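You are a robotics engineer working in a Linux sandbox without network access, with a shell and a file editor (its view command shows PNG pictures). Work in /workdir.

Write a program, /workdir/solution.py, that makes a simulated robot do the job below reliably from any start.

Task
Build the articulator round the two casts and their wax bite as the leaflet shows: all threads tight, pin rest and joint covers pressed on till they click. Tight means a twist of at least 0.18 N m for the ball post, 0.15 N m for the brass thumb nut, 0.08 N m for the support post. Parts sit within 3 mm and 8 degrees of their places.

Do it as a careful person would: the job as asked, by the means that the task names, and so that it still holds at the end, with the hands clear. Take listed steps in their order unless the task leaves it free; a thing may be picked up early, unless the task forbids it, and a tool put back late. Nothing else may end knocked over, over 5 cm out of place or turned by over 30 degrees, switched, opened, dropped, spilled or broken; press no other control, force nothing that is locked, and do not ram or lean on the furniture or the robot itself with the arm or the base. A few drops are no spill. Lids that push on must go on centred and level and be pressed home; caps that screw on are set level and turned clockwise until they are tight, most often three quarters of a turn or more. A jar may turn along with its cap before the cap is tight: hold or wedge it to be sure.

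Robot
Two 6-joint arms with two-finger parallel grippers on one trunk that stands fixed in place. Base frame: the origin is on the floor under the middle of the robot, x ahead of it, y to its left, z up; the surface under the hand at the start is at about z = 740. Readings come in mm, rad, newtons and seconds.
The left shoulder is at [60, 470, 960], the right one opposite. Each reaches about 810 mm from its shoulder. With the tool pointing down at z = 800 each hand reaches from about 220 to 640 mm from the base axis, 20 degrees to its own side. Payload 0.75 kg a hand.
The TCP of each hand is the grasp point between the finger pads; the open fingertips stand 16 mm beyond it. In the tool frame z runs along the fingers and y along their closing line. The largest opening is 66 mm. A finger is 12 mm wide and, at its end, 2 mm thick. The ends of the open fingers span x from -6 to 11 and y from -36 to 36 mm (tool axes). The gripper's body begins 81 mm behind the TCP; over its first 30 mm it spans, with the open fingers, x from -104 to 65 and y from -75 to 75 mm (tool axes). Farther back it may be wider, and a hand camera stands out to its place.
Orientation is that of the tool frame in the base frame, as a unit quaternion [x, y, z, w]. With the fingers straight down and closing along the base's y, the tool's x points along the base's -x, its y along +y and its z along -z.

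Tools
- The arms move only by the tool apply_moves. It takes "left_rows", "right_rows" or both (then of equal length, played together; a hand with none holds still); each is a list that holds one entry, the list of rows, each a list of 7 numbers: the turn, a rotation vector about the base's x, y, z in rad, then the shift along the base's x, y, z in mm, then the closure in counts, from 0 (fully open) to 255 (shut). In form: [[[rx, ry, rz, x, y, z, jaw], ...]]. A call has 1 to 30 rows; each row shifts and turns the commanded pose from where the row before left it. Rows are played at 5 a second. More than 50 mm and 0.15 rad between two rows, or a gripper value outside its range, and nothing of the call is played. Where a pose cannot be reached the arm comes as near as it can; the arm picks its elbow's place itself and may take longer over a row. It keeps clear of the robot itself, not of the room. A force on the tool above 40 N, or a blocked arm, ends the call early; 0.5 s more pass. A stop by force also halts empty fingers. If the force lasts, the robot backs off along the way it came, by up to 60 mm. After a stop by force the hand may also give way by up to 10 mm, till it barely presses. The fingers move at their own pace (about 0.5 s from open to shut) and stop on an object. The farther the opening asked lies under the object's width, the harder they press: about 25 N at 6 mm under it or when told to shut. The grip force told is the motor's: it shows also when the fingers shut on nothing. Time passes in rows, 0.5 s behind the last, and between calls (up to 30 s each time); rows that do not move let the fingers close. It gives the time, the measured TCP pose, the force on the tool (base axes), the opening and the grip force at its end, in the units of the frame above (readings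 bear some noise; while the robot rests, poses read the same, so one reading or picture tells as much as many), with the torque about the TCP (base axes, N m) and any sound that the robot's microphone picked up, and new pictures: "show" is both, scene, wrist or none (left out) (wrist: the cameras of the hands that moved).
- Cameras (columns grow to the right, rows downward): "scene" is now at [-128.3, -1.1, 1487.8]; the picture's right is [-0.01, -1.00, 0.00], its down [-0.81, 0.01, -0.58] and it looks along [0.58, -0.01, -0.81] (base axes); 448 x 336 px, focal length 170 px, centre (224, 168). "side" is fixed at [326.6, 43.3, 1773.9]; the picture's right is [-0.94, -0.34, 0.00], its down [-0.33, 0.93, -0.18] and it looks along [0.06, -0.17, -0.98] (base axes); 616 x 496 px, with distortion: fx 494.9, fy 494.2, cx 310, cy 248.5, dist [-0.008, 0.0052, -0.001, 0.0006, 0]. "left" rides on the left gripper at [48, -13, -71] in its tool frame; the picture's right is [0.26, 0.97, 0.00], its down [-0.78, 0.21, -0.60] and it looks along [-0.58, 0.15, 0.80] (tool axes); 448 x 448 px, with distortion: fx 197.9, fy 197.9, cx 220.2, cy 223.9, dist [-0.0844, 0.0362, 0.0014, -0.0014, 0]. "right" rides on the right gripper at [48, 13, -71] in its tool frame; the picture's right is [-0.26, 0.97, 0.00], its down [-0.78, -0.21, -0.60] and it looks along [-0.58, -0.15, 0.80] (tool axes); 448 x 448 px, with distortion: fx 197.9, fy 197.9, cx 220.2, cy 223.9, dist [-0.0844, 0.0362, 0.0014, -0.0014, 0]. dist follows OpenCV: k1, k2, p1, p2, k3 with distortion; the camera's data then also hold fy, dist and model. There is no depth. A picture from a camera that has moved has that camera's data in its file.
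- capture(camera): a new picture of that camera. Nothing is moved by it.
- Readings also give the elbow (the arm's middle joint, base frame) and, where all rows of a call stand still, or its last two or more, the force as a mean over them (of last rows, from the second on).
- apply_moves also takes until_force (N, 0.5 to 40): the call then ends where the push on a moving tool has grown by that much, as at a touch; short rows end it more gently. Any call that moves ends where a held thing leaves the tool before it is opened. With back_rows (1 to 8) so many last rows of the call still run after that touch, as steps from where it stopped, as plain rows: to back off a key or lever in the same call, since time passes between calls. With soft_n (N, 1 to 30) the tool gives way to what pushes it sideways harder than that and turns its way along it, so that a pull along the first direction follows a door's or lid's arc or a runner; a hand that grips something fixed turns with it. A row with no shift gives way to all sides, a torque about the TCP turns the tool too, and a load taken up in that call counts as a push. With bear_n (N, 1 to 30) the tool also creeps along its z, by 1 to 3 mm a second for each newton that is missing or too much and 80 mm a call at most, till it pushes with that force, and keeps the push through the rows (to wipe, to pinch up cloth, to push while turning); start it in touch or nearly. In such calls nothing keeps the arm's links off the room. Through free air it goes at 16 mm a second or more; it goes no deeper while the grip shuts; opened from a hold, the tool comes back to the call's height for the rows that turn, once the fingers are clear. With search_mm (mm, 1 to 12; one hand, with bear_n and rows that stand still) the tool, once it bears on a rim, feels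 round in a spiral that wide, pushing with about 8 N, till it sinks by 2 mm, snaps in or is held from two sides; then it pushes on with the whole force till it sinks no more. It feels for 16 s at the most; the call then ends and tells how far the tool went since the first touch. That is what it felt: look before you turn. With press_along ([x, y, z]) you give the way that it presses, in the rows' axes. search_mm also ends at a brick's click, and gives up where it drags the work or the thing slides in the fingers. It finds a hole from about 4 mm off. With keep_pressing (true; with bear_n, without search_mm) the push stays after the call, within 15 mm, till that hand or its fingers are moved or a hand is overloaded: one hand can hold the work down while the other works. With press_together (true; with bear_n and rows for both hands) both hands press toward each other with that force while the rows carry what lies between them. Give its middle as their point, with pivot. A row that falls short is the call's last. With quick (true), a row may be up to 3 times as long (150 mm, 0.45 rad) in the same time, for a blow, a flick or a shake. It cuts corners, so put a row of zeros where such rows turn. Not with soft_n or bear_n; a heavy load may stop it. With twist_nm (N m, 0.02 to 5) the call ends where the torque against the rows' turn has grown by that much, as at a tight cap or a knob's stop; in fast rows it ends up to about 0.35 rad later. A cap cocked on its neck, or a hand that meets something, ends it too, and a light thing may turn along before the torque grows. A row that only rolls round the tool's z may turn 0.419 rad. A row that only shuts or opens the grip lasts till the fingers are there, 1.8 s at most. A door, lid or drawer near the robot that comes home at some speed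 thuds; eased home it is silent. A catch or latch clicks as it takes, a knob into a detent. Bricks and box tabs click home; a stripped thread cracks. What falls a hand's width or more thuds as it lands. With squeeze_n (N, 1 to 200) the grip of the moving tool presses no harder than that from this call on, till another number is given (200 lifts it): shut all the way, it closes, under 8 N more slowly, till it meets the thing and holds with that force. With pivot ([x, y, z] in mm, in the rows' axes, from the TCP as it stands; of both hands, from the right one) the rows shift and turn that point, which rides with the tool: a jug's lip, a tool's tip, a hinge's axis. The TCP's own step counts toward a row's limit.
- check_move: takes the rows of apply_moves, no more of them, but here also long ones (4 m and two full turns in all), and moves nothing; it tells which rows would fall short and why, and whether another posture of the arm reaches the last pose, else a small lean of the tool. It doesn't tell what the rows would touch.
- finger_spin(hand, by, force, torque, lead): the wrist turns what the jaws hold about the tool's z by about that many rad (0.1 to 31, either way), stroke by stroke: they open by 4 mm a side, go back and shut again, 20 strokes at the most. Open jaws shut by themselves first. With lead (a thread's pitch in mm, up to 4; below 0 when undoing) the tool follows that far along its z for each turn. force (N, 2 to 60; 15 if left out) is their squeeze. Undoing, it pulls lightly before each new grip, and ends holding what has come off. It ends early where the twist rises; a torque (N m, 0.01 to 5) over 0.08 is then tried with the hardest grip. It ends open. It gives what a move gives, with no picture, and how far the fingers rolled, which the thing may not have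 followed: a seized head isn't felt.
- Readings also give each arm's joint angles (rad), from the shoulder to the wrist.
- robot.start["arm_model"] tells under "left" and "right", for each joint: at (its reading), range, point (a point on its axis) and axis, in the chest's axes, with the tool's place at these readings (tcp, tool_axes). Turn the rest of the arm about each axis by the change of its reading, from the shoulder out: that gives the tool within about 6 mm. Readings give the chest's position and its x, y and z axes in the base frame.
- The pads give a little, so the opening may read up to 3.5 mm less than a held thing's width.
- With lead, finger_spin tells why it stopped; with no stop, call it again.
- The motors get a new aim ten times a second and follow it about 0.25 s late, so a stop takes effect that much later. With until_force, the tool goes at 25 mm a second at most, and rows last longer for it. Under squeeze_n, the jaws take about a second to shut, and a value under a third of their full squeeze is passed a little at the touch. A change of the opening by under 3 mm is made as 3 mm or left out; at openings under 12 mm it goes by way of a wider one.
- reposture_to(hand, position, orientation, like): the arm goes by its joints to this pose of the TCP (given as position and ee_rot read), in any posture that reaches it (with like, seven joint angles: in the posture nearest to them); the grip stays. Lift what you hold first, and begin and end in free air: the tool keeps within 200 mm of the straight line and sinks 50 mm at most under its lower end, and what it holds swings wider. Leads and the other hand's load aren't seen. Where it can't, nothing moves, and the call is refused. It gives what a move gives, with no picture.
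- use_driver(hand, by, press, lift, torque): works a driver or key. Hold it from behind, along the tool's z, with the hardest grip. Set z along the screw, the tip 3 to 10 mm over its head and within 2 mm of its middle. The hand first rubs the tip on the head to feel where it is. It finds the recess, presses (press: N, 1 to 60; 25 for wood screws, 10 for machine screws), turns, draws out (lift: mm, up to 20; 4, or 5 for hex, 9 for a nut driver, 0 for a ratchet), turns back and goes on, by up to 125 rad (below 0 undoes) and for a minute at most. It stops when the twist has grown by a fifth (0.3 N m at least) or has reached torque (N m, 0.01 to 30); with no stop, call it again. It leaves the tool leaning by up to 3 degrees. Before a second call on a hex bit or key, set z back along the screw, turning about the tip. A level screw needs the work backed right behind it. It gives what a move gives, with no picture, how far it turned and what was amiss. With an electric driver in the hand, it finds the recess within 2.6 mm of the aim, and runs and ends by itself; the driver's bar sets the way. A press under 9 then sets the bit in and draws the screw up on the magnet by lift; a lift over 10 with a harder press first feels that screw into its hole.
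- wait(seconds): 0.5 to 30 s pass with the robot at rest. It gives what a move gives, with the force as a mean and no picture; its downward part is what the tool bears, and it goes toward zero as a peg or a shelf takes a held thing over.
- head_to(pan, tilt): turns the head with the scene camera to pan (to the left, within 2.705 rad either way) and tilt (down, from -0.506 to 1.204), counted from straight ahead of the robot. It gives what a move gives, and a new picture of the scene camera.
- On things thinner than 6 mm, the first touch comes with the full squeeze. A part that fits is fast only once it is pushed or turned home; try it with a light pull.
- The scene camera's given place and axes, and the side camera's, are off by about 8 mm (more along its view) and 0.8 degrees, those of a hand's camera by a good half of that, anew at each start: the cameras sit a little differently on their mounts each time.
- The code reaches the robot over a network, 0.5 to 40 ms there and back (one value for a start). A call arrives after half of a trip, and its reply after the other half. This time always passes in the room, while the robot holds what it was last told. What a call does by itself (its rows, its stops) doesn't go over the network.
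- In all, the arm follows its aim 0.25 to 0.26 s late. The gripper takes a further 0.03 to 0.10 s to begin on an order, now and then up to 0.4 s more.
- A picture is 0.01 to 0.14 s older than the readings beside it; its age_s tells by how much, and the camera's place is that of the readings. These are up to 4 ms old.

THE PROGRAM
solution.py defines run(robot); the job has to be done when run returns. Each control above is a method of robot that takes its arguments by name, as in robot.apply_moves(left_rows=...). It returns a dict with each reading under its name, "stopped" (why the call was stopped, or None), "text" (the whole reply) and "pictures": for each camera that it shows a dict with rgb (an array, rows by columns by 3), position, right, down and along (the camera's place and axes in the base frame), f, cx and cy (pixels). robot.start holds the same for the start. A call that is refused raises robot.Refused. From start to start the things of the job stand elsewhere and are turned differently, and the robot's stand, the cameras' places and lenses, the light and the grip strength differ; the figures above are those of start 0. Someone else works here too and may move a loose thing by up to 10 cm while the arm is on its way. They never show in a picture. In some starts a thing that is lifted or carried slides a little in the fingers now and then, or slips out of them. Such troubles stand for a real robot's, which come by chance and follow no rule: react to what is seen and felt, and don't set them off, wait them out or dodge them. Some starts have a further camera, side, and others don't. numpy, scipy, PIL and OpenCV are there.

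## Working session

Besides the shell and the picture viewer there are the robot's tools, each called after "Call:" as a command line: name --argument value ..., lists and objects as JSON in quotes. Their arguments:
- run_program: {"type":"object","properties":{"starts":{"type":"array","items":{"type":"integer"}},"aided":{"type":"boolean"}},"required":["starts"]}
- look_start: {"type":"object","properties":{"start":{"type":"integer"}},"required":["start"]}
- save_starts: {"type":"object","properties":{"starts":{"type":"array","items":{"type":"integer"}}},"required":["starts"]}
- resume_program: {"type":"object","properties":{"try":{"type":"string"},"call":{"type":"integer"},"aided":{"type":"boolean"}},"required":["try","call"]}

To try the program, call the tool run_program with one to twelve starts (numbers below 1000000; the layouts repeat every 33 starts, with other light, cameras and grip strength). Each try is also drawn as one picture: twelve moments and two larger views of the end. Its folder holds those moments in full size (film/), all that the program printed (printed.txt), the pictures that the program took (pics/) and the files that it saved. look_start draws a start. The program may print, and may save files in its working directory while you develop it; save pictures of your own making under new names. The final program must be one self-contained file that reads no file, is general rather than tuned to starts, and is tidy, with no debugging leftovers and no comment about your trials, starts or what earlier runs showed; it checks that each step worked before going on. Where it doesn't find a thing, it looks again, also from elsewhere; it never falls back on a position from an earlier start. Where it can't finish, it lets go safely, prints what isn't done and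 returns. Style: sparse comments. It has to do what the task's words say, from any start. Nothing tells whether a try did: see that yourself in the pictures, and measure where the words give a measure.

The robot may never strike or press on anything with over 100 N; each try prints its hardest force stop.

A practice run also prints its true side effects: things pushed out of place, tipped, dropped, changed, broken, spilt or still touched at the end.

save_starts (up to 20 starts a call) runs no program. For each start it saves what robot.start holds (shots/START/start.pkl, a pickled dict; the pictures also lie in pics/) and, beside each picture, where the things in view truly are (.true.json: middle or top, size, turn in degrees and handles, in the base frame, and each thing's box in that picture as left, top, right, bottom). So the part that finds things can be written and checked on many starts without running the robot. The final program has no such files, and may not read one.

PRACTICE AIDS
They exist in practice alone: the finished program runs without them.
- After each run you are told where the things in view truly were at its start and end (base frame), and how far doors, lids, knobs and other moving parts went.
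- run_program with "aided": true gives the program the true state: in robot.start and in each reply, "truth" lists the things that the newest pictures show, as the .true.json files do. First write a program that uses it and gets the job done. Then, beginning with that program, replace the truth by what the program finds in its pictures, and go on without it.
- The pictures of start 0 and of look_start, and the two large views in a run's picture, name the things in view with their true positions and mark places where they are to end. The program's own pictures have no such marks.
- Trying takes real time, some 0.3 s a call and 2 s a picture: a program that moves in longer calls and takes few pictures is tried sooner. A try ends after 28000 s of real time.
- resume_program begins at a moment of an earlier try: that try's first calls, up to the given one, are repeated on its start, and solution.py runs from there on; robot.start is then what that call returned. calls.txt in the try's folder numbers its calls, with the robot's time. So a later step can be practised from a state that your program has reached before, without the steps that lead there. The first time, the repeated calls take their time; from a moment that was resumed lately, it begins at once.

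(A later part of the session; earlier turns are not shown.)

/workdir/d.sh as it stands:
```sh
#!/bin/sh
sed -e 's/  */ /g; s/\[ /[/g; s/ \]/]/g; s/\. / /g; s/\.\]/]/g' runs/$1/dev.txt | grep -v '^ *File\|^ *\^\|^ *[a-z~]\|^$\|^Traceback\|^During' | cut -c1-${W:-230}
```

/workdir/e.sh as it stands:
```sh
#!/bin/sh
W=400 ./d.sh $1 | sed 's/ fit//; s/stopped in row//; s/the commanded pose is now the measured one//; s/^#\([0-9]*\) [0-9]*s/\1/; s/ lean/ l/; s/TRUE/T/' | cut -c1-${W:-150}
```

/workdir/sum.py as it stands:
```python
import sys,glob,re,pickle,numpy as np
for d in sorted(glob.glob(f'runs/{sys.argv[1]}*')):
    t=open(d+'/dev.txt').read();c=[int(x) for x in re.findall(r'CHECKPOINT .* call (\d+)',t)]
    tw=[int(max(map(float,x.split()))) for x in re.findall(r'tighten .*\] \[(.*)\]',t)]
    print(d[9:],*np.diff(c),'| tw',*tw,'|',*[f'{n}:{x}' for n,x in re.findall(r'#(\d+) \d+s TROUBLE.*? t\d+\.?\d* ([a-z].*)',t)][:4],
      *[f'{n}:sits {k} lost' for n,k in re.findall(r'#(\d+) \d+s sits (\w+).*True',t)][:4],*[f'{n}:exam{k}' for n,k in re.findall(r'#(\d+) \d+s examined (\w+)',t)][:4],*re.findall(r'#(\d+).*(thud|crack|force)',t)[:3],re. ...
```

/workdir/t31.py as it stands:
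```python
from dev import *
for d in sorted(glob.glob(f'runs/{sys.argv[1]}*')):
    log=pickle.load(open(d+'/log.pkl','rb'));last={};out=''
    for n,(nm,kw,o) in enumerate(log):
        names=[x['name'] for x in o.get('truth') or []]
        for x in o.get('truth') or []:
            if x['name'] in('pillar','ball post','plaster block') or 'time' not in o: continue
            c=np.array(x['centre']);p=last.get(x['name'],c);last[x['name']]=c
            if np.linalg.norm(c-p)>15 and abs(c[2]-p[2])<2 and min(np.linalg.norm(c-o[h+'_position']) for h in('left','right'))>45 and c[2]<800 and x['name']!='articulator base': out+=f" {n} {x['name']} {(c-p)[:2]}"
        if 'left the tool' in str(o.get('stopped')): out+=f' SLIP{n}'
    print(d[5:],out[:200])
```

Call:
run_program --starts '[34,35,46,52,33,37,44,47]' --aided true

```text
start 34: the program ran to its end; ended at 2385 s after 982 calls; force stops 0; side effects: none; picture: runs/030_start34/film.png
truly, at the start (base frame, mm): articulator base middle [528.0, -129.0, 794.0], turned -88.0 degrees; pillar middle [528.0, 185.0, 781.0], turned -90.0 degrees; pillar middle [476.0, 185.0, 781.0], turned -90.0 degrees; cross bar middle [354.0, 76.0, 746.0], turned -62.0 degrees; green mounting plate middle [371.0, -423.0, 747.0], turned -87.0 degrees; plaster block middle [552.0, -337.0, 751.0], turned -104.0 degrees; lower cast middle [488.0, -426.0, 752.0], turned -106.0 degrees; wax bite middle [332.0, -277.0, 745.0], turned -91.0 degrees; upper cast middle [458.0, -300.0, 754.0], turned -107.0 degrees; plaster block middle [484.0, -545.0, 751.0], turned -87.0 degrees; red mounting plate middle [621.0, -439.0, 756.0], turned -100.0 degrees; upper arm middle [516.0, 58.0, 751.0], turned -92.0 degrees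; guide pin middle [579.0, 186.0, 812.0], turned -90.0 degrees; ball post middle [378.0, -66.0, 758.0], turned -112.0 degrees; ball post middle [398.0, -152.0, 758.0], turned -118.0 degrees; pin rest middle [335.0, -133.0, 748.0], turned -111.0 degrees
truly, at the end (base frame, mm): articulator base middle [383.0, -91.0, 794.0], turned -123.0 degrees; pillar middle [409.0, -173.0, 790.0], turned -171.0 degrees; pillar middle [468.0, -82.0, 790.0], turned -153.0 degrees; cross bar middle [438.0, -128.0, 831.0], turned -124.0 degrees; green mounting plate middle [384.0, -92.0, 762.0], turned -124.0 degrees; plaster block middle [383.0, -92.0, 844.0], turned -122.0 degrees; lower cast middle [383.0, -92.0, 794.0], turned -127.0 degrees; wax bite middle [380.0, -90.0, 807.0], turned -125.0 degrees; upper cast middle [383.0, -93.0, 823.0], turned -123.0 degrees; plaster block middle [384.0, -92.0, 776.0], turned -126.0 degrees; red mounting plate middle [383.0, -93.0, 866.0], turned -121.0 degrees; upper arm middle [385.0, -93.0, 871.0], turned -123.0 degrees; guide pin middle [332.0, -59.0, 837.0], turned -123.0 degrees; ball post middle [468.0, -81.0, 855.0], turned -70.0 degrees; ball post middle [409.0, -174.0, 855.0], turned 160.0 degrees; pin rest middle [332.0, -59.0, 763.0], turned -125.0 degrees
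[] 982 calls 223 cpu

start 35: the program ran to its end; ended at 2207 s after 904 calls; force stops 0; side effects: none; picture: runs/030_start35/film.png
truly, at the start (base frame, mm): articulator base middle [559.0, -149.0, 794.0], turned -99.0 degrees; pillar middle [528.0, 185.0, 781.0], turned -90.0 degrees; pillar middle [476.0, 185.0, 781.0], turned -90.0 degrees; cross bar middle [343.0, 25.0, 746.0], turned -103.0 degrees; green mounting plate middle [327.0, -410.0, 747.0], turned -88.0 degrees; plaster block middle [566.0, -310.0, 751.0], turned -102.0 degrees; lower cast middle [469.0, -428.0, 752.0], turned -64.0 degrees; wax bite middle [358.0, -214.0, 745.0], turned -95.0 degrees; upper cast middle [467.0, -299.0, 754.0], turned -66.0 degrees; plaster block middle [444.0, -546.0, 751.0], turned -92.0 degrees; red mounting plate middle [560.0, -413.0, 756.0], turned -85.0 degrees; upper arm middle [502.0, 53.0, 751.0], turned -94.0 degrees; guide pin middle [579.0, 186.0, 812.0], turned -90.0 degrees; ball post middle [408.0, -118.0, 758.0], turned -85.0 degrees; ball post middle [424.0, -217.0, 758.0], turned -78.0 degrees; pin rest middle [347.0, -126.0, 748.0], turned -122.0 degrees
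truly, at the end (base frame, mm): articulator base middle [388.0, -128.0, 794.0], turned -99.0 degrees; pillar middle [444.0, -193.0, 790.0], turned -99.0 degrees; pillar middle [463.0, -85.0, 790.0], turned -169.0 degrees; cross bar middle [453.0, -138.0, 831.0], turned -100.0 degrees; green mounting plate middle [389.0, -129.0, 762.0], turned -101.0 degrees; plaster block middle [388.0, -129.0, 844.0], turned -100.0 degrees; lower cast middle [388.0, -129.0, 794.0], turned -103.0 degrees; wax bite middle [384.0, -128.0, 807.0], turned -103.0 degrees; upper cast middle [388.0, -129.0, 823.0], turned -101.0 degrees; plaster block middle [389.0, -129.0, 776.0], turned -102.0 degrees; red mounting plate middle [388.0, -129.0, 866.0], turned -100.0 degrees; upper arm middle [390.0, -129.0, 871.0], turned -100.0 degrees; guide pin middle [328.0, -119.0, 837.0], turned -153.0 degrees; ball post middle [462.0, -85.0, 855.0], turned -80.0 degrees; ball post middle [444.0, -193.0, 855.0], turned -79.0 degrees; pin rest middle [328.0, -118.0, 763.0], turned -108.0 degrees
[] 904 calls 189 cpu

start 46: the program ran to its end; ended at 2035 s after 859 calls; force stops 0; side effects: none; picture: runs/030_start46/film.png
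truly, at the start (base frame, mm): articulator base middle [540.0, -165.0, 794.0], turned -92.0 degrees; pillar middle [528.0, 185.0, 781.0], turned -90.0 degrees; pillar middle [476.0, 185.0, 781.0], turned -90.0 degrees; cross bar middle [369.0, 75.0, 746.0], turned -92.0 degrees; green mounting plate middle [342.0, -395.0, 747.0], turned -87.0 degrees; plaster block middle [553.0, -304.0, 751.0], turned -109.0 degrees; lower cast middle [452.0, -409.0, 752.0], turned -89.0 degrees; wax bite middle [332.0, -225.0, 745.0], turned -102.0 degrees; upper cast middle [453.0, -318.0, 754.0], turned -114.0 degrees; plaster block middle [458.0, -553.0, 751.0], turned -123.0 degrees; red mounting plate middle [629.0, -436.0, 756.0], turned -91.0 degrees; upper arm middle [526.0, 28.0, 751.0], turned -86.0 degrees; guide pin middle [579.0, 186.0, 812.0], turned -90.0 degrees; ball post middle [341.0, -35.0, 758.0], turned -113.0 degrees; ball post middle [364.0, -135.0, 758.0], turned -63.0 degrees; pin rest middle [410.0, -225.0, 748.0], turned -89.0 degrees
truly, at the end (base frame, mm): articulator base middle [384.0, -136.0, 794.0], turned -99.0 degrees; pillar middle [441.0, -200.0, 790.0], turned -85.0 degrees; pillar middle [458.0, -92.0, 790.0], turned -159.0 degrees; cross bar middle [450.0, -146.0, 831.0], turned -99.0 degrees; green mounting plate middle [385.0, -136.0, 762.0], turned -100.0 degrees; plaster block middle [384.0, -136.0, 844.0], turned -99.0 degrees; lower cast middle [384.0, -137.0, 794.0], turned -100.0 degrees; wax bite middle [380.0, -135.0, 807.0], turned -100.0 degrees; upper cast middle [384.0, -136.0, 823.0], turned -99.0 degrees; plaster block middle [385.0, -136.0, 776.0], turned -100.0 degrees; red mounting plate middle [384.0, -136.0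, 866.0], turned -99.0 degrees; upper arm middle [386.0, -137.0, 871.0], turned -99.0 degrees; guide pin middle [324.0, -127.0, 837.0], turned -163.0 degrees; ball post middle [441.0, -201.0, 855.0], turned -146.0 degrees; ball post middle [458.0, -92.0, 855.0], turned -84.0 degrees; pin rest middle [324.0, -126.0, 763.0], turned -80.0 degrees
[] 859 calls 178 cpu

start 52: the program ran to its end; ended at 1462 s after 562 calls; force stops 0; side effects: none; picture: runs/030_start52/film.png
truly, at the start (base frame, mm): articulator base middle [530.0, -160.0, 794.0], turned -95.0 degrees; pillar middle [528.0, 185.0, 781.0], turned -90.0 degrees; pillar middle [476.0, 185.0, 781.0], turned -90.0 degrees; cross bar middle [351.0, 61.0, 746.0], turned -84.0 degrees; green mounting plate middle [343.0, -413.0, 747.0], turned -77.0 degrees; plaster block middle [579.0, -308.0, 751.0], turned -78.0 degrees; lower cast middle [457.0, -411.0, 752.0], turned -91.0 degrees; wax bite middle [364.0, -317.0, 745.0], turned -108.0 degrees; upper cast middle [498.0, -336.0, 754.0], turned -88.0 degrees; plaster block middle [490.0, -547.0, 751.0], turned -78.0 degrees; red mounting plate middle [581.0, -446.0, 756.0], turned -78.0 degrees; upper arm middle [512.0, 35.0, 751.0], turned -68.0 degrees; guide pin middle [579.0, 186.0, 812.0], turned -90.0 degrees; ball post middle [332.0, -106.0, 758.0], turned -80.0 degrees; ball post middle [346.0, -155.0, 758.0], turned -84.0 degrees; pin rest middle [390.0, -236.0, 748.0], turned -81.0 degrees
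truly, at the end (base frame, mm): articulator base middle [365.0, -106.0, 794.0], turned -135.0 degrees; pillar middle [372.0, -192.0, 790.0], turned -102.0 degrees; pillar middle [451.0, -114.0, 790.0], turned -165.0 degrees; cross bar middle [412.0, -152.0, 831.0], turned -135.0 degrees; green mounting plate middle [366.0, -107.0, 762.0], turned -136.0 degrees; plaster block middle [579.0, -308.0, 751.0], turned -78.0 degrees; lower cast middle [457.0, -411.0, 752.0], turned -91.0 degrees; wax bite middle [364.0, -317.0, 745.0], turned -108.0 degrees; upper cast middle [498.0, -336.0, 754.0], turned -88.0 degrees; plaster block middle [571.0, -519.0, 751.0], turned -121.0 degrees; red mounting plate middle [581.0, -446.0, 756.0], turned -78.0 degrees; upper arm middle [512.0, 35.0, 751.0], turned -68.0 degrees; guide pin middle [579.0, 186.0, 812.0], turned -90.0 degrees; ball post middle [373.0, -192.0, 855.0], turned -127.0 degrees; ball post middle [451.0, -115.0, 855.0], turned -102.0 degrees; pin rest middle [322.0, -63.0, 763.0], turned -144.0 degrees
['the plaster could not be gripped at step 7'] 562 calls 146 cpu

start 33: the program ran to its end; ended at 2255 s after 927 calls; force stops 0; side effects: none; picture: runs/030_start33/film.png
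truly, at the start (base frame, mm): articulator base middle [575.0, -168.0, 794.0], turned -101.0 degrees; pillar middle [528.0, 185.0, 781.0], turned -90.0 degrees; pillar middle [476.0, 185.0, 781.0], turned -90.0 degrees; cross bar middle [418.0, -68.0, 746.0], turned -103.0 degrees; green mounting plate middle [346.0, -400.0, 747.0], turned -73.0 degrees; plaster block middle [565.0, -309.0, 751.0], turned -69.0 degrees; lower cast middle [479.0, -413.0, 752.0], turned -87.0 degrees; wax bite middle [384.0, -313.0, 745.0], turned -85.0 degrees; upper cast middle [468.0, -312.0, 754.0], turned -117.0 degrees; plaster block middle [497.0, -498.0, 751.0], turned -101.0 degrees; red mounting plate middle [573.0, -403.0, 756.0], turned -106.0 degrees; upper arm middle [635.0, 57.0, 751.0], turned -97.0 degrees; guide pin middle [579.0, 186.0, 812.0], turned -90.0 degrees; ball post middle [336.0, -95.0, 758.0], turned -83.0 degrees; ball post middle [407.0, -192.0, 758.0], turned -97.0 degrees; pin rest middle [340.0, -210.0, 748.0], turned -96.0 degrees
truly, at the end (base frame, mm): articulator base middle [397.0, -129.0, 794.0], turned -112.0 degrees; pillar middle [438.0, -205.0, 790.0], turned -112.0 degrees; pillar middle [479.0, -103.0, 790.0], turned -154.0 degrees; cross bar middle [459.0, -153.0, 831.0], turned -112.0 degrees; green mounting plate middle [398.0, -130.0, 762.0], turned -112.0 degrees; plaster block middle [399.0, -129.0, 844.0], turned -112.0 degrees; lower cast middle [398.0, -130.0, 794.0], turned -113.0 degrees; wax bite middle [394.0, -127.0, 807.0], turned -113.0 degrees; upper cast middle [398.0, -129.0, 823.0], turned -112.0 degrees; plaster block middle [398.0, -130.0, 776.0], turned -113.0 degrees; red mounting plate middle [398.0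, -129.0, 866.0], turned -113.0 degrees; upper arm middle [401.0, -129.0, 871.0], turned -113.0 degrees; guide pin middle [342.0, -105.0, 837.0], turned -115.0 degrees; ball post middle [438.0, -205.0, 855.0], turned -106.0 degrees; ball post middle [480.0, -103.0, 855.0], turned -127.0 degrees; pin rest middle [341.0, -107.0, 763.0], turned -115.0 degrees
[] 927 calls 208 cpu

start 37: the program ran to its end; ended at 925 s after 375 calls; force stops 0; side effects: none; picture: runs/030_start37/film.png
truly, at the start (base frame, mm): articulator base middle [577.0, -150.0, 794.0], turned -86.0 degrees; pillar middle [528.0, 185.0, 781.0], turned -90.0 degrees; pillar middle [476.0, 185.0, 781.0], turned -90.0 degrees; cross bar middle [380.0, 44.0, 746.0], turned -90.0 degrees; green mounting plate middle [380.0, -415.0, 747.0], turned -90.0 degrees; plaster block middle [572.0, -313.0, 751.0], turned -109.0 degrees; lower cast middle [467.0, -366.0, 752.0], turned -71.0 degrees; wax bite middle [378.0, -283.0, 745.0], turned -63.0 degrees; upper cast middle [477.0, -283.0, 754.0], turned -82.0 degrees; plaster block middle [481.0, -467.0, 751.0], turned -96.0 degrees; red mounting plate middle [575.0, -415.0, 756.0], turned -90.0 degrees; upper arm middle [542.0, 52.0, 751.0], turned -109.0 degrees; guide pin middle [579.0, 186.0, 812.0], turned -90.0 degrees; ball post middle [414.0, -97.0, 758.0], turned -105.0 degrees; ball post middle [439.0, -149.0, 758.0], turned -60.0 degrees; pin rest middle [368.0, -202.0, 748.0], turned -67.0 degrees
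truly, at the end (base frame, mm): articulator base middle [478.0, -161.0, 794.0], turned -87.0 degrees; pillar middle [528.0, 185.0, 781.0], turned -90.0 degrees; pillar middle [476.0, 185.0, 781.0], turned -90.0 degrees; cross bar middle [380.0, 44.0, 746.0], turned -90.0 degrees; green mounting plate middle [380.0, -415.0, 747.0], turned -90.0 degrees; plaster block middle [572.0, -313.0, 751.0], turned -109.0 degrees; lower cast middle [467.0, -366.0, 752.0], turned -71.0 degrees; wax bite middle [387.0, -321.0, 745.0], turned -64.0 degrees; upper cast middle [477.0, -283.0, 754.0], turned -82.0 degrees; plaster block middle [481.0, -467.0, 751.0], turned -96.0 degrees; red mounting plate middle [575.0, -415.0, 756.0], turned -90.0 degrees; upper arm middle [542.0, 52.0, 751.0], turned -109.0 degrees; guide pin middle [579.0, 186.0, 812.0], turned -90.0 degrees; ball post middle [330.0, -339.0, 758.0], turned -122.0 degrees; ball post middle [334.0, -39.0, 758.0], turned -104.0 degrees; pin rest middle [328.0, -135.0, 748.0], turned -88.0 degrees
['the rest could not be gripped at step 1'] 375 calls 136 cpu

start 44: the program ran to its end; ended at 821 s after 298 calls; force stops 4, the hardest at 40 N; side effects: none; picture: runs/030_start44/film.png
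truly, at the start (base frame, mm): articulator base middle [526.0, -152.0, 794.0], turned -86.0 degrees; pillar middle [528.0, 185.0, 781.0], turned -90.0 degrees; pillar middle [476.0, 185.0, 781.0], turned -90.0 degrees; cross bar middle [357.0, 19.0, 746.0], turned -86.0 degrees; green mounting plate middle [336.0, -420.0, 747.0], turned -99.0 degrees; plaster block middle [579.0, -315.0, 751.0], turned -94.0 degrees; lower cast middle [479.0, -376.0, 752.0], turned -73.0 degrees; wax bite middle [333.0, -296.0, 745.0], turned -83.0 degrees; upper cast middle [451.0, -289.0, 754.0], turned -92.0 degrees; plaster block middle [481.0, -559.0, 751.0], turned -80.0 degrees; red mounting plate middle [588.0, -444.0, 756.0], turned -119.0 degrees; upper arm middle [535.0, 28.0, 751.0], turned -89.0 degrees; guide pin middle [579.0, 186.0, 812.0], turned -90.0 degrees; ball post middle [322.0, -86.0, 758.0], turned -90.0 degrees; ball post middle [395.0, -133.0, 758.0], turned -83.0 degrees; pin rest middle [338.0, -220.0, 748.0], turned -104.0 degrees
truly, at the end (base frame, mm): articulator base middle [382.0, -124.0, 794.0], turned -111.0 degrees; pillar middle [526.0, 144.0, 753.0], turned 159.0 degrees; pillar middle [463.0, -97.0, 790.0], turned -154.0 degrees; cross bar middle [357.0, 19.0, 746.0], turned -86.0 degrees; green mounting plate middle [336.0, -420.0, 747.0], turned -99.0 degrees; plaster block middle [579.0, -315.0, 751.0], turned -94.0 degrees; lower cast middle [479.0, -376.0, 752.0], turned -73.0 degrees; wax bite middle [333.0, -296.0, 745.0], turned -83.0 degrees; upper cast middle [451.0, -289.0, 754.0], turned -92.0 degrees; plaster block middle [481.0, -559.0, 751.0], turned -80.0 degrees; red mounting plate middle [588.0, -444.0, 756.0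], turned -119.0 degrees; upper arm middle [535.0, 28.0, 751.0], turned -89.0 degrees; guide pin middle [579.0, 186.0, 812.0], turned -90.0 degrees; ball post middle [412.0, -397.0, 758.0], turned -138.0 degrees; ball post middle [511.0, -457.0, 758.0], turned -75.0 degrees; pin rest middle [325.0, -102.0, 763.0], turned -174.0 degrees
['a move was stopped at step 2'] 298 calls 106 cpu

start 47: the program ran to its end; ended at 2249 s after 918 calls; force stops 0; side effects: none; picture: runs/030_start47/film.png
truly, at the start (base frame, mm): articulator base middle [535.0, -162.0, 794.0], turned -102.0 degrees; pillar middle [528.0, 185.0, 781.0], turned -90.0 degrees; pillar middle [476.0, 185.0, 781.0], turned -90.0 degrees; cross bar middle [359.0, 4.0, 746.0], turned -72.0 degrees; green mounting plate middle [369.0, -423.0, 747.0], turned -88.0 degrees; plaster block middle [563.0, -308.0, 751.0], turned -96.0 degrees; lower cast middle [459.0, -423.0, 752.0], turned -100.0 degrees; wax bite middle [362.0, -323.0, 745.0], turned -89.0 degrees; upper cast middle [460.0, -318.0, 754.0], turned -110.0 degrees; plaster block middle [475.0, -519.0, 751.0], turned -72.0 degrees; red mounting plate middle [586.0, -446.0, 756.0], turned -72.0 degrees; upper arm middle [506.0, 67.0, 751.0], turned -97.0 degrees; guide pin middle [579.0, 186.0, 812.0], turned -90.0 degrees; ball post middle [411.0, -146.0, 758.0], turned -91.0 degrees; ball post middle [345.0, -106.0, 758.0], turned -94.0 degrees; pin rest middle [350.0, -202.0, 748.0], turned -98.0 degrees
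truly, at the end (base frame, mm): articulator base middle [391.0, -136.0, 794.0], turned -121.0 degrees; pillar middle [421.0, -217.0, 790.0], turned -131.0 degrees; pillar middle [477.0, -123.0, 790.0], turned -167.0 degrees; cross bar middle [448.0, -171.0, 831.0], turned -121.0 degrees; green mounting plate middle [393.0, -137.0, 762.0], turned -122.0 degrees; plaster block middle [392.0, -136.0, 844.0], turned -123.0 degrees; lower cast middle [392.0, -138.0, 794.0], turned -122.0 degrees; wax bite middle [388.0, -134.0, 807.0], turned -122.0 degrees; upper cast middle [392.0, -136.0, 823.0], turned -123.0 degrees; plaster block middle [393.0, -137.0, 776.0], turned -122.0 degrees; red mounting plate middle [393.0, -136.0, 866.0], turned -123.0 degrees; upper arm middle [395.0, -136.0, 871.0], turned -122.0 degrees; guide pin middle [341.0, -104.0, 837.0], turned -110.0 degrees; ball post middle [420.0, -217.0, 855.0], turned -78.0 degrees; ball post middle [477.0, -123.0, 855.0], turned -109.0 degrees; pin rest middle [340.0, -105.0, 763.0], turned -126.0 degrees
[] 918 calls 212 cpu
```

```bash
cd /workdir; python sum.py 030 | cut -c1-170; python t31.py 030 | cut -c1-120; W=130 ./e.sh 030_start52 | sed -n '/CHECKPOINT step 7/,$p' | head -16; echo; W=130 ./e.sh 030_start37 | grep -v ' aim \| over ' | head -60
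```

```text
start33 20 107 41 16 76 77 20 21 18 19 17 18 18 45 152 96 94 34 18 | tw 26 25 18 14 | 104:the base slipped out 791:the pin slipped out 798:exampin 
start34 53 105 35 70 67 81 17 32 17 19 16 26 19 21 186 86 74 19 19 | tw 27 26 22 14 | 131:lost sight of the pillar over its seat 455:the plaster slipped out 
start35 25 93 41 35 68 74 19 18 24 15 17 15 15 50 183 65 76 30 21 | tw 25 24 18 13 | 184:the bar slipped out 500:the arm slipped out [] ['plaster off [  3. -27.] -4']
start37 23 | tw | 176:the rest could not be gripped 224:the rest could not be gripped 272:the rest could not be gripped 321:the rest could not be gripped 
start44 31 100 | tw | 97:the base slipped out 163:the pillar slipped out 222:a move was stopped 246:a move was stopped 204:exampillar 208:exampillar 213:exampillar 227:ex
start46 20 69 43 20 77 76 27 19 16 21 14 15 20 35 174 68 82 22 21 | tw 25 26 32 16 | 
start47 36 86 45 20 95 71 16 19 18 19 16 18 17 41 174 87 80 22 18 | tw 6 29 25 25 13 | [] ['lower off [2. 0.] 105']
start52 30 86 44 40 66 71 18 | tw 26 27 | 185:the bar slipped out 384:the plaster slipped out 426:lost sight of the plaster over its seat 493:the plaster would not go on 
030_start33  SLIP103 498 upper arm [-101.  -28.] 499 upper arm [-100.  -29.] SLIP790
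030_start34  SLIP454
030_start35  SLIP183 486 upper arm [-105.  -36.] 487 upper arm [-33. -26.] SLIP499
030_start37 
030_start44  SLIP96 SLIP162
030_start46  465 upper arm [-148.  -18.]
030_start47  498 upper arm [ -9. -93.] 506 upper arm [-89.  54.] 507 upper arm [-19. -28.]
030_start52  SLIP184 SLIP383
CHECKPOINT step 7 call 373
376 hover plaster 0.79 W[486.5 -550 740] y-78.5 t0.1 T[489.2 -547.2 740] y-78 t0 r w65.9 l0 F[2 0 3]
378 aim plaster 0.82 W[486.5 -550 740] y-78.5 t0.1 T[489.2 -547.2 740] y-78 t0 r w65.9 l0 F[1 0 3] [1.2 -0.1 0.2 -0 -0 0]
379 aim plaster 0.84 W[486.6 -550 740] y-78.5 t0.1 T[489.2 -547.2 740] y-78 t0 r w65.9 l0 F[-0 -1 1] [0.6 -0.2 1.2 -0 0 0]
380 shut plaster 0.86 W[486.6 -549.9 740] y-78.5 t0.1 T[489.2 -547.2 740] y-78 t0 r w57.5 l0 F[0 0 2]
381 lifted plaster 0.93 W[486.3 -550.2 785.1] y-78.6 t0.2 T[489.2 -547.2 785] y-78 t0 r w57.5 l0 F[-1 -0 -6]
 #383 apply_moves {} STOP  6 (right hand): the held thing left the tool;  ['heard: thud']
384 TROUBLE plaster 0.93 W[486.1 -550 740] y-78.7 t0.0 T[567.3 -518.6 741] y-121 t167 the plaster slipped out
392 hover plaster 0.64 W[565.4 -522.8 740] y58.7 t0.0 T[567.3 -518.6 741] y-121 t167 r w65.8 l0 F[2 -1 2]
394 aim plaster 0.55 W[565.5 -522.8 740.1] y59.0 t0.0 T[567.3 -518.6 741] y-121 t167 r w65.8 l0 F[2 -0 2] [0.4 0.3 0 -0 0 0]
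395 shut plaster 0.52 W[565.6 -523.1 740.1] y59.0 t0.1 T[567.3 -519.6 741] y-121 t167 r w57.1 l0 F[3 -1 4]
396 lifted plaster 0.53 W[564.8 -523.3 784.4] y59.1 t0.4 T[567.3 -519.6 784] y-121 t167 r w57.2 l0 F[-2 0 -4]
401 over plaster 0.51 B[-0.8 -1.6 35.2] y0.7 t0.3 T[-0 -1.3 35] y180 t167 r w57.2 l0 F[1 2 2] 1.35 9.82 10.0
402 over plaster 0.51 B[-0.9 -0.2 35] y0.4 t0.2 T[-0.7 0.8 35] y180 t168 r w57.2 l1 F[-6 -6 1] 0.35 9.58 10.0
403 in plaster 0.51 B[-2.7 -0 31] y0.4 t0.5 T[-2.1 0.8 31] y180 t168 r w57.2 l0 F[-2 -1 7] 2.13 5.55 1.5
404 in plaster 0.51 B[-4.1 -0.4 30.9] y0.5 t0.7 T[-2.8 0.1 31] y180 t168 r w57.2 l0 F[0 1 11] 3.53 5.48 -2.0

SURVEY 44 missing [] []
CHECKPOINT surveyed call 44
48 hover rest 0.95 W[366.1 -202.9 740] y-86.5 t0.0 T[368 -202 739.9] y-67 t0 r w49.9 l0 F[2 2 3]
51 shut rest 0.89 W[366.1 -202.8 740] y-86.7 t0.1 T[368 -202 739.9] y-67 t0 r w32.8 l0 F[-1 -2 10]
52 lifted rest 0.93 W[365.4 -202.2 784.3] y-86.7 t0.9 T[367 -201 783.9] y-67 t0 r w32.8 l0 F[-1 0 -5]
61 in rest 0.94 B[0.3 -63.5 19.7] y-45.2 t0.0 T[0.7 -63.3 18.9] y-24 t0 r w32.8 l0 F[3 2 2] 0.55 5.11 5.0
62 in rest 0.94 B[-0.1 -63 17.2] y-44.6 t0.3 T[-0.2 -62.3 15.9] y-23 t0 r w32.8 l0 F[-11 -7 4] 0.12 2.55 1.5
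63 push r w32.8 l0 F[5 4 14] 8 [518 -151.3 776.5]
 #64 apply_moves {} STOP None ['heard: snap']
64 push r w32.8 l0 F[12 8 15] 13 [518.3 -151.3 775.7]
67 sits rest 0.99 B[0.1 -62.9 16.5] y-44.0 t0.9 T[0.8 -62.3 14.9] y-23 t0 r w44.7 l0 F[-0 -0 -5] 0.09 1.89 False
67 SEATED rest 0.99 B[0.1 -62.9 16.5] y-44.0 t0.9 T[0.8 -62.3 14.9] y-23 t0 r w44.7 l0 F[-0 -0 -5] 0.09 1.89
CHECKPOINT step 1 call 67
67 base goal [380.5 -144.7] -105.55 ['ball', 'ball']
69 hover ball 0.8 W[437.5 -148.7 740.1] y-83.3 t0.1 T[439 -149 740] y-60 t0 r w41.9 l0 F[0 0 3]
75 shut ball 0.83 W[436.9 -148.5 740.2] y-84.5 t0.2 T[439 -148 740] y-60 t0 r w24.4 l0 F[5 4 -0]
76 lifted ball 0.82 W[438.6 -147.3 770] y-84.8 t0.2 T[440 -147 769] y-60 t0 r w24.4 l0 F[1 0 -5]
80 down ball 0.81 W[331 -39.1 740.2] y-129.5 t0.2 T[334 -39 740] y-104 t0 r w24.4 l0 F[2 1 13]
82 left ball 0.62 W[330.9 -38.7 740] y-129.9 t0.0 T[334 -39 740] y-104 t0 r w36.4 l1 F[-1 -1 -4]
84 hover ball 0.73 W[412.4 -97 740] y-86.9 t0.0 T[414 -97 740] y-105 t0 r w41.3 l0 F[1 3 2]
88 shut ball 0.83 W[411.7 -97.1 740] y-85.4 t0.1 T[414 -97 740] y-105 t0 r w24.7 l0 F[-7 -8 2]
89 lifted ball 0.88 W[411.8 -96.8 769.1] y-85.1 t0.3 T[414 -97 769] y-105 t0 r w24.7 l0 F[1 -0 -6]
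93 down ball 0.79 W[328.9 -340.3 739.4] y-102.3 t0.2 T[330 -339 740] y-122 t0 r w24.7 l1 F[-6 -4 18]
95 left ball 0.69 W[329 -340.7 740] y-102.3 t0.0 T[330 -339 740] y-122 t0 r w36.9 l1 F[-1 0 -6]
97 hover wax 0.95 W[379.2 -282.5 739.9] y-62.8 t0.1 T[379.7 -282.1 739.5] y-63 t0 r w65.8 l0 F[-3 -2 3]
101 shut wax 0.71 W[378.8 -283.3 740.1] y-62.1 t0.4 T[379.7 -282.1 740.5] y-63 t0 r w56.9 l0 F[-3 -2 3]
102 lifted wax 0.75 W[378.3 -283.2 769.3] y-62.0 t1.1 T[378.7 -282.1 768.5] y-63 t0 r w56.9 l0 F[-0 0 -5]
106 down wax 0.73 W[388.3 -320.8 739.9] y-62.7 t0.5 T[388.8 -320.1 740.5] y-64 t0 r w56.9 l2 F[-9 -4 13]
108 left wax 0.93 W[388.4 -320.9 740.1] y-63.2 t0.1 T[388.8 -320.1 739.5] y-64 t0 r w66.0 l2 F[-1 -0 -5]
121 hover rest 0.98 B[0.2 -62.8 14.8] y-45.1 t0.7 T[0.8 -62.3 14.9] y-23 t0 r w51.0 l0 F[-0 -1 2]
124 shut rest 0.96 B[0.1 -62.8 14.9] y-45.5 t0.4 T[0.8 -62.3 14.9] y-23 t0 r w32.8 l1 F[6 4 9]
 #125 apply_moves {} STOP None ['heard: pop']
126 tow base 0.07 W[380.2 -145.8 741.5] y-105.5 t0.2 T[480.1 -160.9 740] y-87 t0 r w32.0 l1 F[-4 -8 2]
130 base goal [381.2 -128.9] -106.74 []
142 hover rest 0.0 B[0.1 -62.8 14.9] y-45.5 t0.4 T[-33.8 -150.6 -0.1] y-1 t0 r w49.9 l1 F[2 2 2]
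145 shut rest 0.01 B[0.1 -62.8 14.9] y-45.5 t0.4 T[-33.8 -150.6 -0.1] y-1 t0 r w9.6 l0 F[2 1 10]
149 hover rest 0.0 B[0.1 -62.8 14.9] y-45.5 t0.4 T[-33.8 -150.6 -0.1] y-1 t0 r w49.7 l0 F[8 7 -3]
152 shut rest 0.02 B[0.1 -62.8 14.9] y-45.5 t0.4 T[-33.8 -150.6 -0.1] y-1 t0 r w9.6 l1 F[2 2 5]
156 hover rest 0.0 B[0.1 -62.8 14.9] y-45.5 t0.4 T[-33.8 -150.6 -0.1] y-1 t0 r w49.7 l0 F[-6 -6 -0]
160 shut rest 0.03 B[0.1 -62.8 14.9] y-45.5 t0.4 T[-33.8 -150.6 -0.1] y-1 t0 r w9.6 l0 F[-7 -6 1]
164 hover rest 0.0 B[0.1 -62.8 14.9] y-45.5 t0.4 T[-33.8 -150.6 -0.1] y-1 t0 r w49.7 l1 F[5 6 -3]
167 shut rest 0.03 B[0.1 -62.8 14.9] y-45.5 t0.4 T[-33.8 -150.6 -0.1] y-1 t0 r w9.6 l1 F[3 1 4]
171 hover rest 0.0 B[0.1 -62.8 14.9] y-45.5 t0.4 T[-33.8 -150.6 -0.1] y-1 t0 r w49.7 l0 F[1 1 -5]
174 shut rest 0.04 B[0.1 -62.8 14.9] y-45.5 t0.4 T[-33.8 -150.6 -0.1] y-1 t0 r w9.6 l0 F[-2 -4 2]
176 TROUBLE pillar None W[471.1 186.4 746] y-86.7 t0.1 T[476 185 746] y-90 t0 the rest could not be gripped
178 base goal [381.3 -128.8] -106.77 []
190 hover rest 0.0 B[0.1 -62.8 14.9] y-45.5 t0.4 T[-33.8 -150.6 -0.1] y-1 t0 r w49.7 l1 F[1 1 3]
194 shut rest 0.02 B[0.1 -62.8 14.9] y-45.5 t0.4 T[-33.8 -150.6 -0.1] y-1 t0 r w9.6 l1 F[-3 -2 3]
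198 hover rest 0.0 B[0.1 -62.8 14.9] y-45.5 t0.4 T[-33.8 -150.6 -0.1] y-1 t0 r w49.7 l1 F[1 2 -4]
201 shut rest 0.04 B[0.1 -62.8 14.9] y-45.5 t0.4 T[-33.8 -150.6 -0.1] y-1 t0 r w9.6 l0 F[-6 -3 3]
205 hover rest 0.0 B[0.1 -62.8 14.9] y-45.5 t0.4 T[-33.8 -150.6 -0.1] y-1 t0 r w49.7 l1 F[3 2 -3]
208 shut rest 0.02 B[0.1 -62.8 14.9] y-45.5 t0.4 T[-33.8 -150.6 -0.1] y-1 t0 r w9.6 l0 F[2 1 4]
212 hover rest 0.0 B[0.1 -62.8 14.9] y-45.5 t0.4 T[-33.8 -150.6 -0.1] y-1 t0 r w49.7 l1 F[5 5 -3]
215 shut rest 0.03 B[0.1 -62.8 14.9] y-45.5 t0.4 T[-33.8 -150.6 -0.1] y-1 t0 r w9.6 l0 F[2 -0 8]
219 hover rest 0.0 B[0.1 -62.8 14.9] y-45.5 t0.4 T[-33.8 -150.6 -0.1] y-1 t0 r w49.7 l1 F[-1 -0 -3]
222 shut rest 0.03 B[0.1 -62.8 14.9] y-45.5 t0.4 T[-33.8 -150.6 -0.1] y-1 t0 r w9.6 l1 F[2 2 3]
224 TROUBLE pillar None W[471 186.3 746] y-86.8 t0.1 T[476 185 746] y-90 t0 the rest could not be gripped
226 base goal [381.2 -128.7] -106.8 []
238 hover rest 0.01 B[0.1 -62.8 14.9] y-45.5 t0.4 T[-33.8 -150.6 -0.1] y-1 t0 r w49.7 l1 F[-1 -0 2]
241 shut rest 0.03 B[0.1 -62.8 14.9] y-45.5 t0.4 T[-33.8 -150.6 -0.1] y-1 t0 r w9.6 l1 F[-3 -2 2]
```

```bash
cd /workdir && W=150 ./e.sh 030_start44 | sed -n '/CHECKPOINT step 2/,$p' | head -36
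```

```text
CHECKPOINT step 2 call 153
155 hover pillar 0.81 W[525.2 184.4 746] y-97.0 t0.1 T[528 185 746] y-90 t0 l w36.1 l1 F[2 -1 3]
157 aim pillar 0.78 W[525.4 184.3 745.9] y-97.9 t0.2 T[528 185 746] y-90 t0 l w36.1 l0 F[3 -1 3] [-0.8 0.5 -1.6 0 0 -0]
158 aim pillar 0.82 W[525.4 184.3 745.9] y-98.4 t0.2 T[528 185 746] y-90 t0 l w36.1 l0 F[-2 2 2] [-0.2 -0.5 0.7 0 -0 -0]
159 shut pillar 0.75 W[525.6 184.6 746] y-98.0 t0.2 T[528 185 746] y-90 t1 l w18.9 l0 F[-4 3 2]
160 lifted pillar 0.09 W[525.6 185.2 775.7] y-98.2 t0.3 T[528 186 758] y-100 t1 l w18.7 l0 F[1 -0 -5]
 #162 apply_moves {'show': 'wrist'} STOP  5 (left hand): the held thing left the tool;  []
163 TROUBLE pillar 0.09 W[472.1 106.9 740] y-127.8 t0.0 T[526 144 718] y159 t96 the pillar slipped out
204 examined pillar 0.4 W[268.3 -347.6 750.2] y0.5 t89.2 T[463 -97 755] y-154 t0 r w65.9 l0 F[1 0 4] 89.18 True
208 examined pillar 0.36 W[268.2 -345.4 749.5] y-5.1 t83.2 T[463 -97 755] y-154 t0 r w65.9 l0 F[1 2 4] 96.8 True
213 examined pillar 0.39 W[268.3 -345.3 749.5] y-4.9 t82.6 T[463 -97 755] y-154 t0 r w65.9 l0 F[2 1 4] 97.37 True
218 hover pillar 0.37 W[268.5 -344.9 751.9] y-3.8 t82.0 T[463 -97 755] y-154 t0 r w35.9 l37 F[2 -0 2]
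220 aim pillar 0.35 W[268.3 -344.9 751.5] y-2.1 t82.2 T[463 -97 755] y-154 t0 r w34.4 l38 F[-6 -12 26] [-1.5 1.2 -4 0 0 -0]
 #221 apply_moves {'show': 'wrist'} STOP  6 (right hand): the force on the tool passed its limit at 40 N (the readings are from after the stop);  []
222 TROUBLE pillar 0.35 W[268.3 -344.9 751.5] y-2.1 t82.2 T[463 -97 755] y-154 t0 a move was stopped
227 examined pillar 0.37 W[268.3 -344.9 751.4] y-2.1 t82.2 T[463 -97 755] y-154 t0 r w65.9 l1 F[-1 1 -3] 97.8 True
231 examined pillar 0.35 W[268.3 -344.9 751.4] y-2.7 t82.3 T[463 -97 755] y-154 t0 r w65.9 l0 F[1 1 3] 97.7 True
236 examined pillar 0.39 W[268.3 -344.8 751.3] y-3.1 t82.2 T[463 -97 755] y-154 t0 r w65.9 l0 F[1 1 4] 97.76 True
241 hover pillar 0.38 W[268.3 -344.7 751.2] y-2.9 t82.6 T[463 -97 755] y-154 t0 r w35.9 l37 F[0 -1 4]
243 aim pillar 0.36 W[268.3 -344.8 751.5] y-2.1 t81.9 T[463 -97 755] y-154 t0 r w34.4 l38 F[-10 -8 27] [-2.3 0.8 -4.2 -0 0 -0]
244 aim pillar 0.34 W[268.3 -344.8 751.5] y-2.1 t81.8 T[463 -97 755] y-154 t0 r w34.4 l38 F[-7 -11 33] [-2.4 0.6 -3.9 -0 0 -0]
 #245 apply_moves {'show': 'wrist'} STOP  6 (right hand): the force on the tool passed its limit at 40 N (the readings are from after the stop);  []
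246 TROUBLE pillar 0.34 W[268.3 -344.8 751.5] y-2.1 t81.8 T[463 -97 755] y-154 t0 a move was stopped
251 examined pillar 0.39 W[268.3 -344.8 751.5] y-2.1 t81.8 T[463 -97 755] y-154 t0 r w65.9 l0 F[-1 -2 -4] 98.21 True
255 examined pillar 0.37 W[268.3 -344.8 751.5] y-2.4 t81.8 T[463 -97 755] y-154 t0 r w65.9 l0 F[1 1 3] 98.19 True
260 examined pillar 0.38 W[268.3 -344.8 751.5] y-2.3 t81.8 T[463 -97 755] y-154 t0 r w65.9 l0 F[1 0 4] 98.23 True
265 hover pillar 0.39 W[268.3 -344.8 751.4] y-2.1 t81.9 T[463 -97 755] y-154 t0 r w35.9 l38 F[-0 -2 3]
267 aim pillar 0.37 W[268.3 -344.8 751.3] y-1.6 t81.8 T[463 -97 755] y-154 t0 r w34.9 l38 F[-11 -7 25] [-1.5 0.8 -4.4 -0 0 -0]
268 aim pillar 0.36 W[268.3 -344.8 751.4] y-1.6 t81.7 T[463 -97 755] y-154 t0 r w34.0 l38 F[-14 -12 35] [-2.1 0.9 -4.1 -0 0 -0]
 #269 apply_moves {'show': 'wrist'} STOP  4 (right hand): the force on the tool passed its limit at 40 N (the readings are from after the stop);  []
270 TROUBLE pillar 0.36 W[268.3 -344.8 751.4] y-1.6 t81.7 T[463 -97 755] y-154 t0 a move was stopped
275 examined pillar 0.37 W[268.3 -344.8 751.4] y-1.6 t81.7 T[463 -97 755] y-154 t0 r w65.9 l1 F[-2 -2 -4] 98.31 True
279 examined pillar 0.34 W[268.3 -344.8 751.4] y-1.6 t81.6 T[463 -97 755] y-154 t0 r w65.9 l0 F[1 1 4] 98.37 True
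284 examined pillar 0.41 W[268.3 -344.8 751.4] y-1.7 t81.6 T[463 -97 755] y-154 t0 r w65.9 l0 F[2 0 4] 98.36 True
289 hover pillar 0.36 W[268.2 -344.7 751.2] y-1.5 t81.9 T[463 -97 755] y-154 t0 r w35.9 l38 F[2 -1 4]
291 aim pillar 0.33 W[268.2 -344.7 751.2] y-1.3 t81.8 T[463 -97 755] y-154 t0 r w34.6 l38 F[-10 -7 28] [-2.2 0.5 -4 0 0 -0]
```

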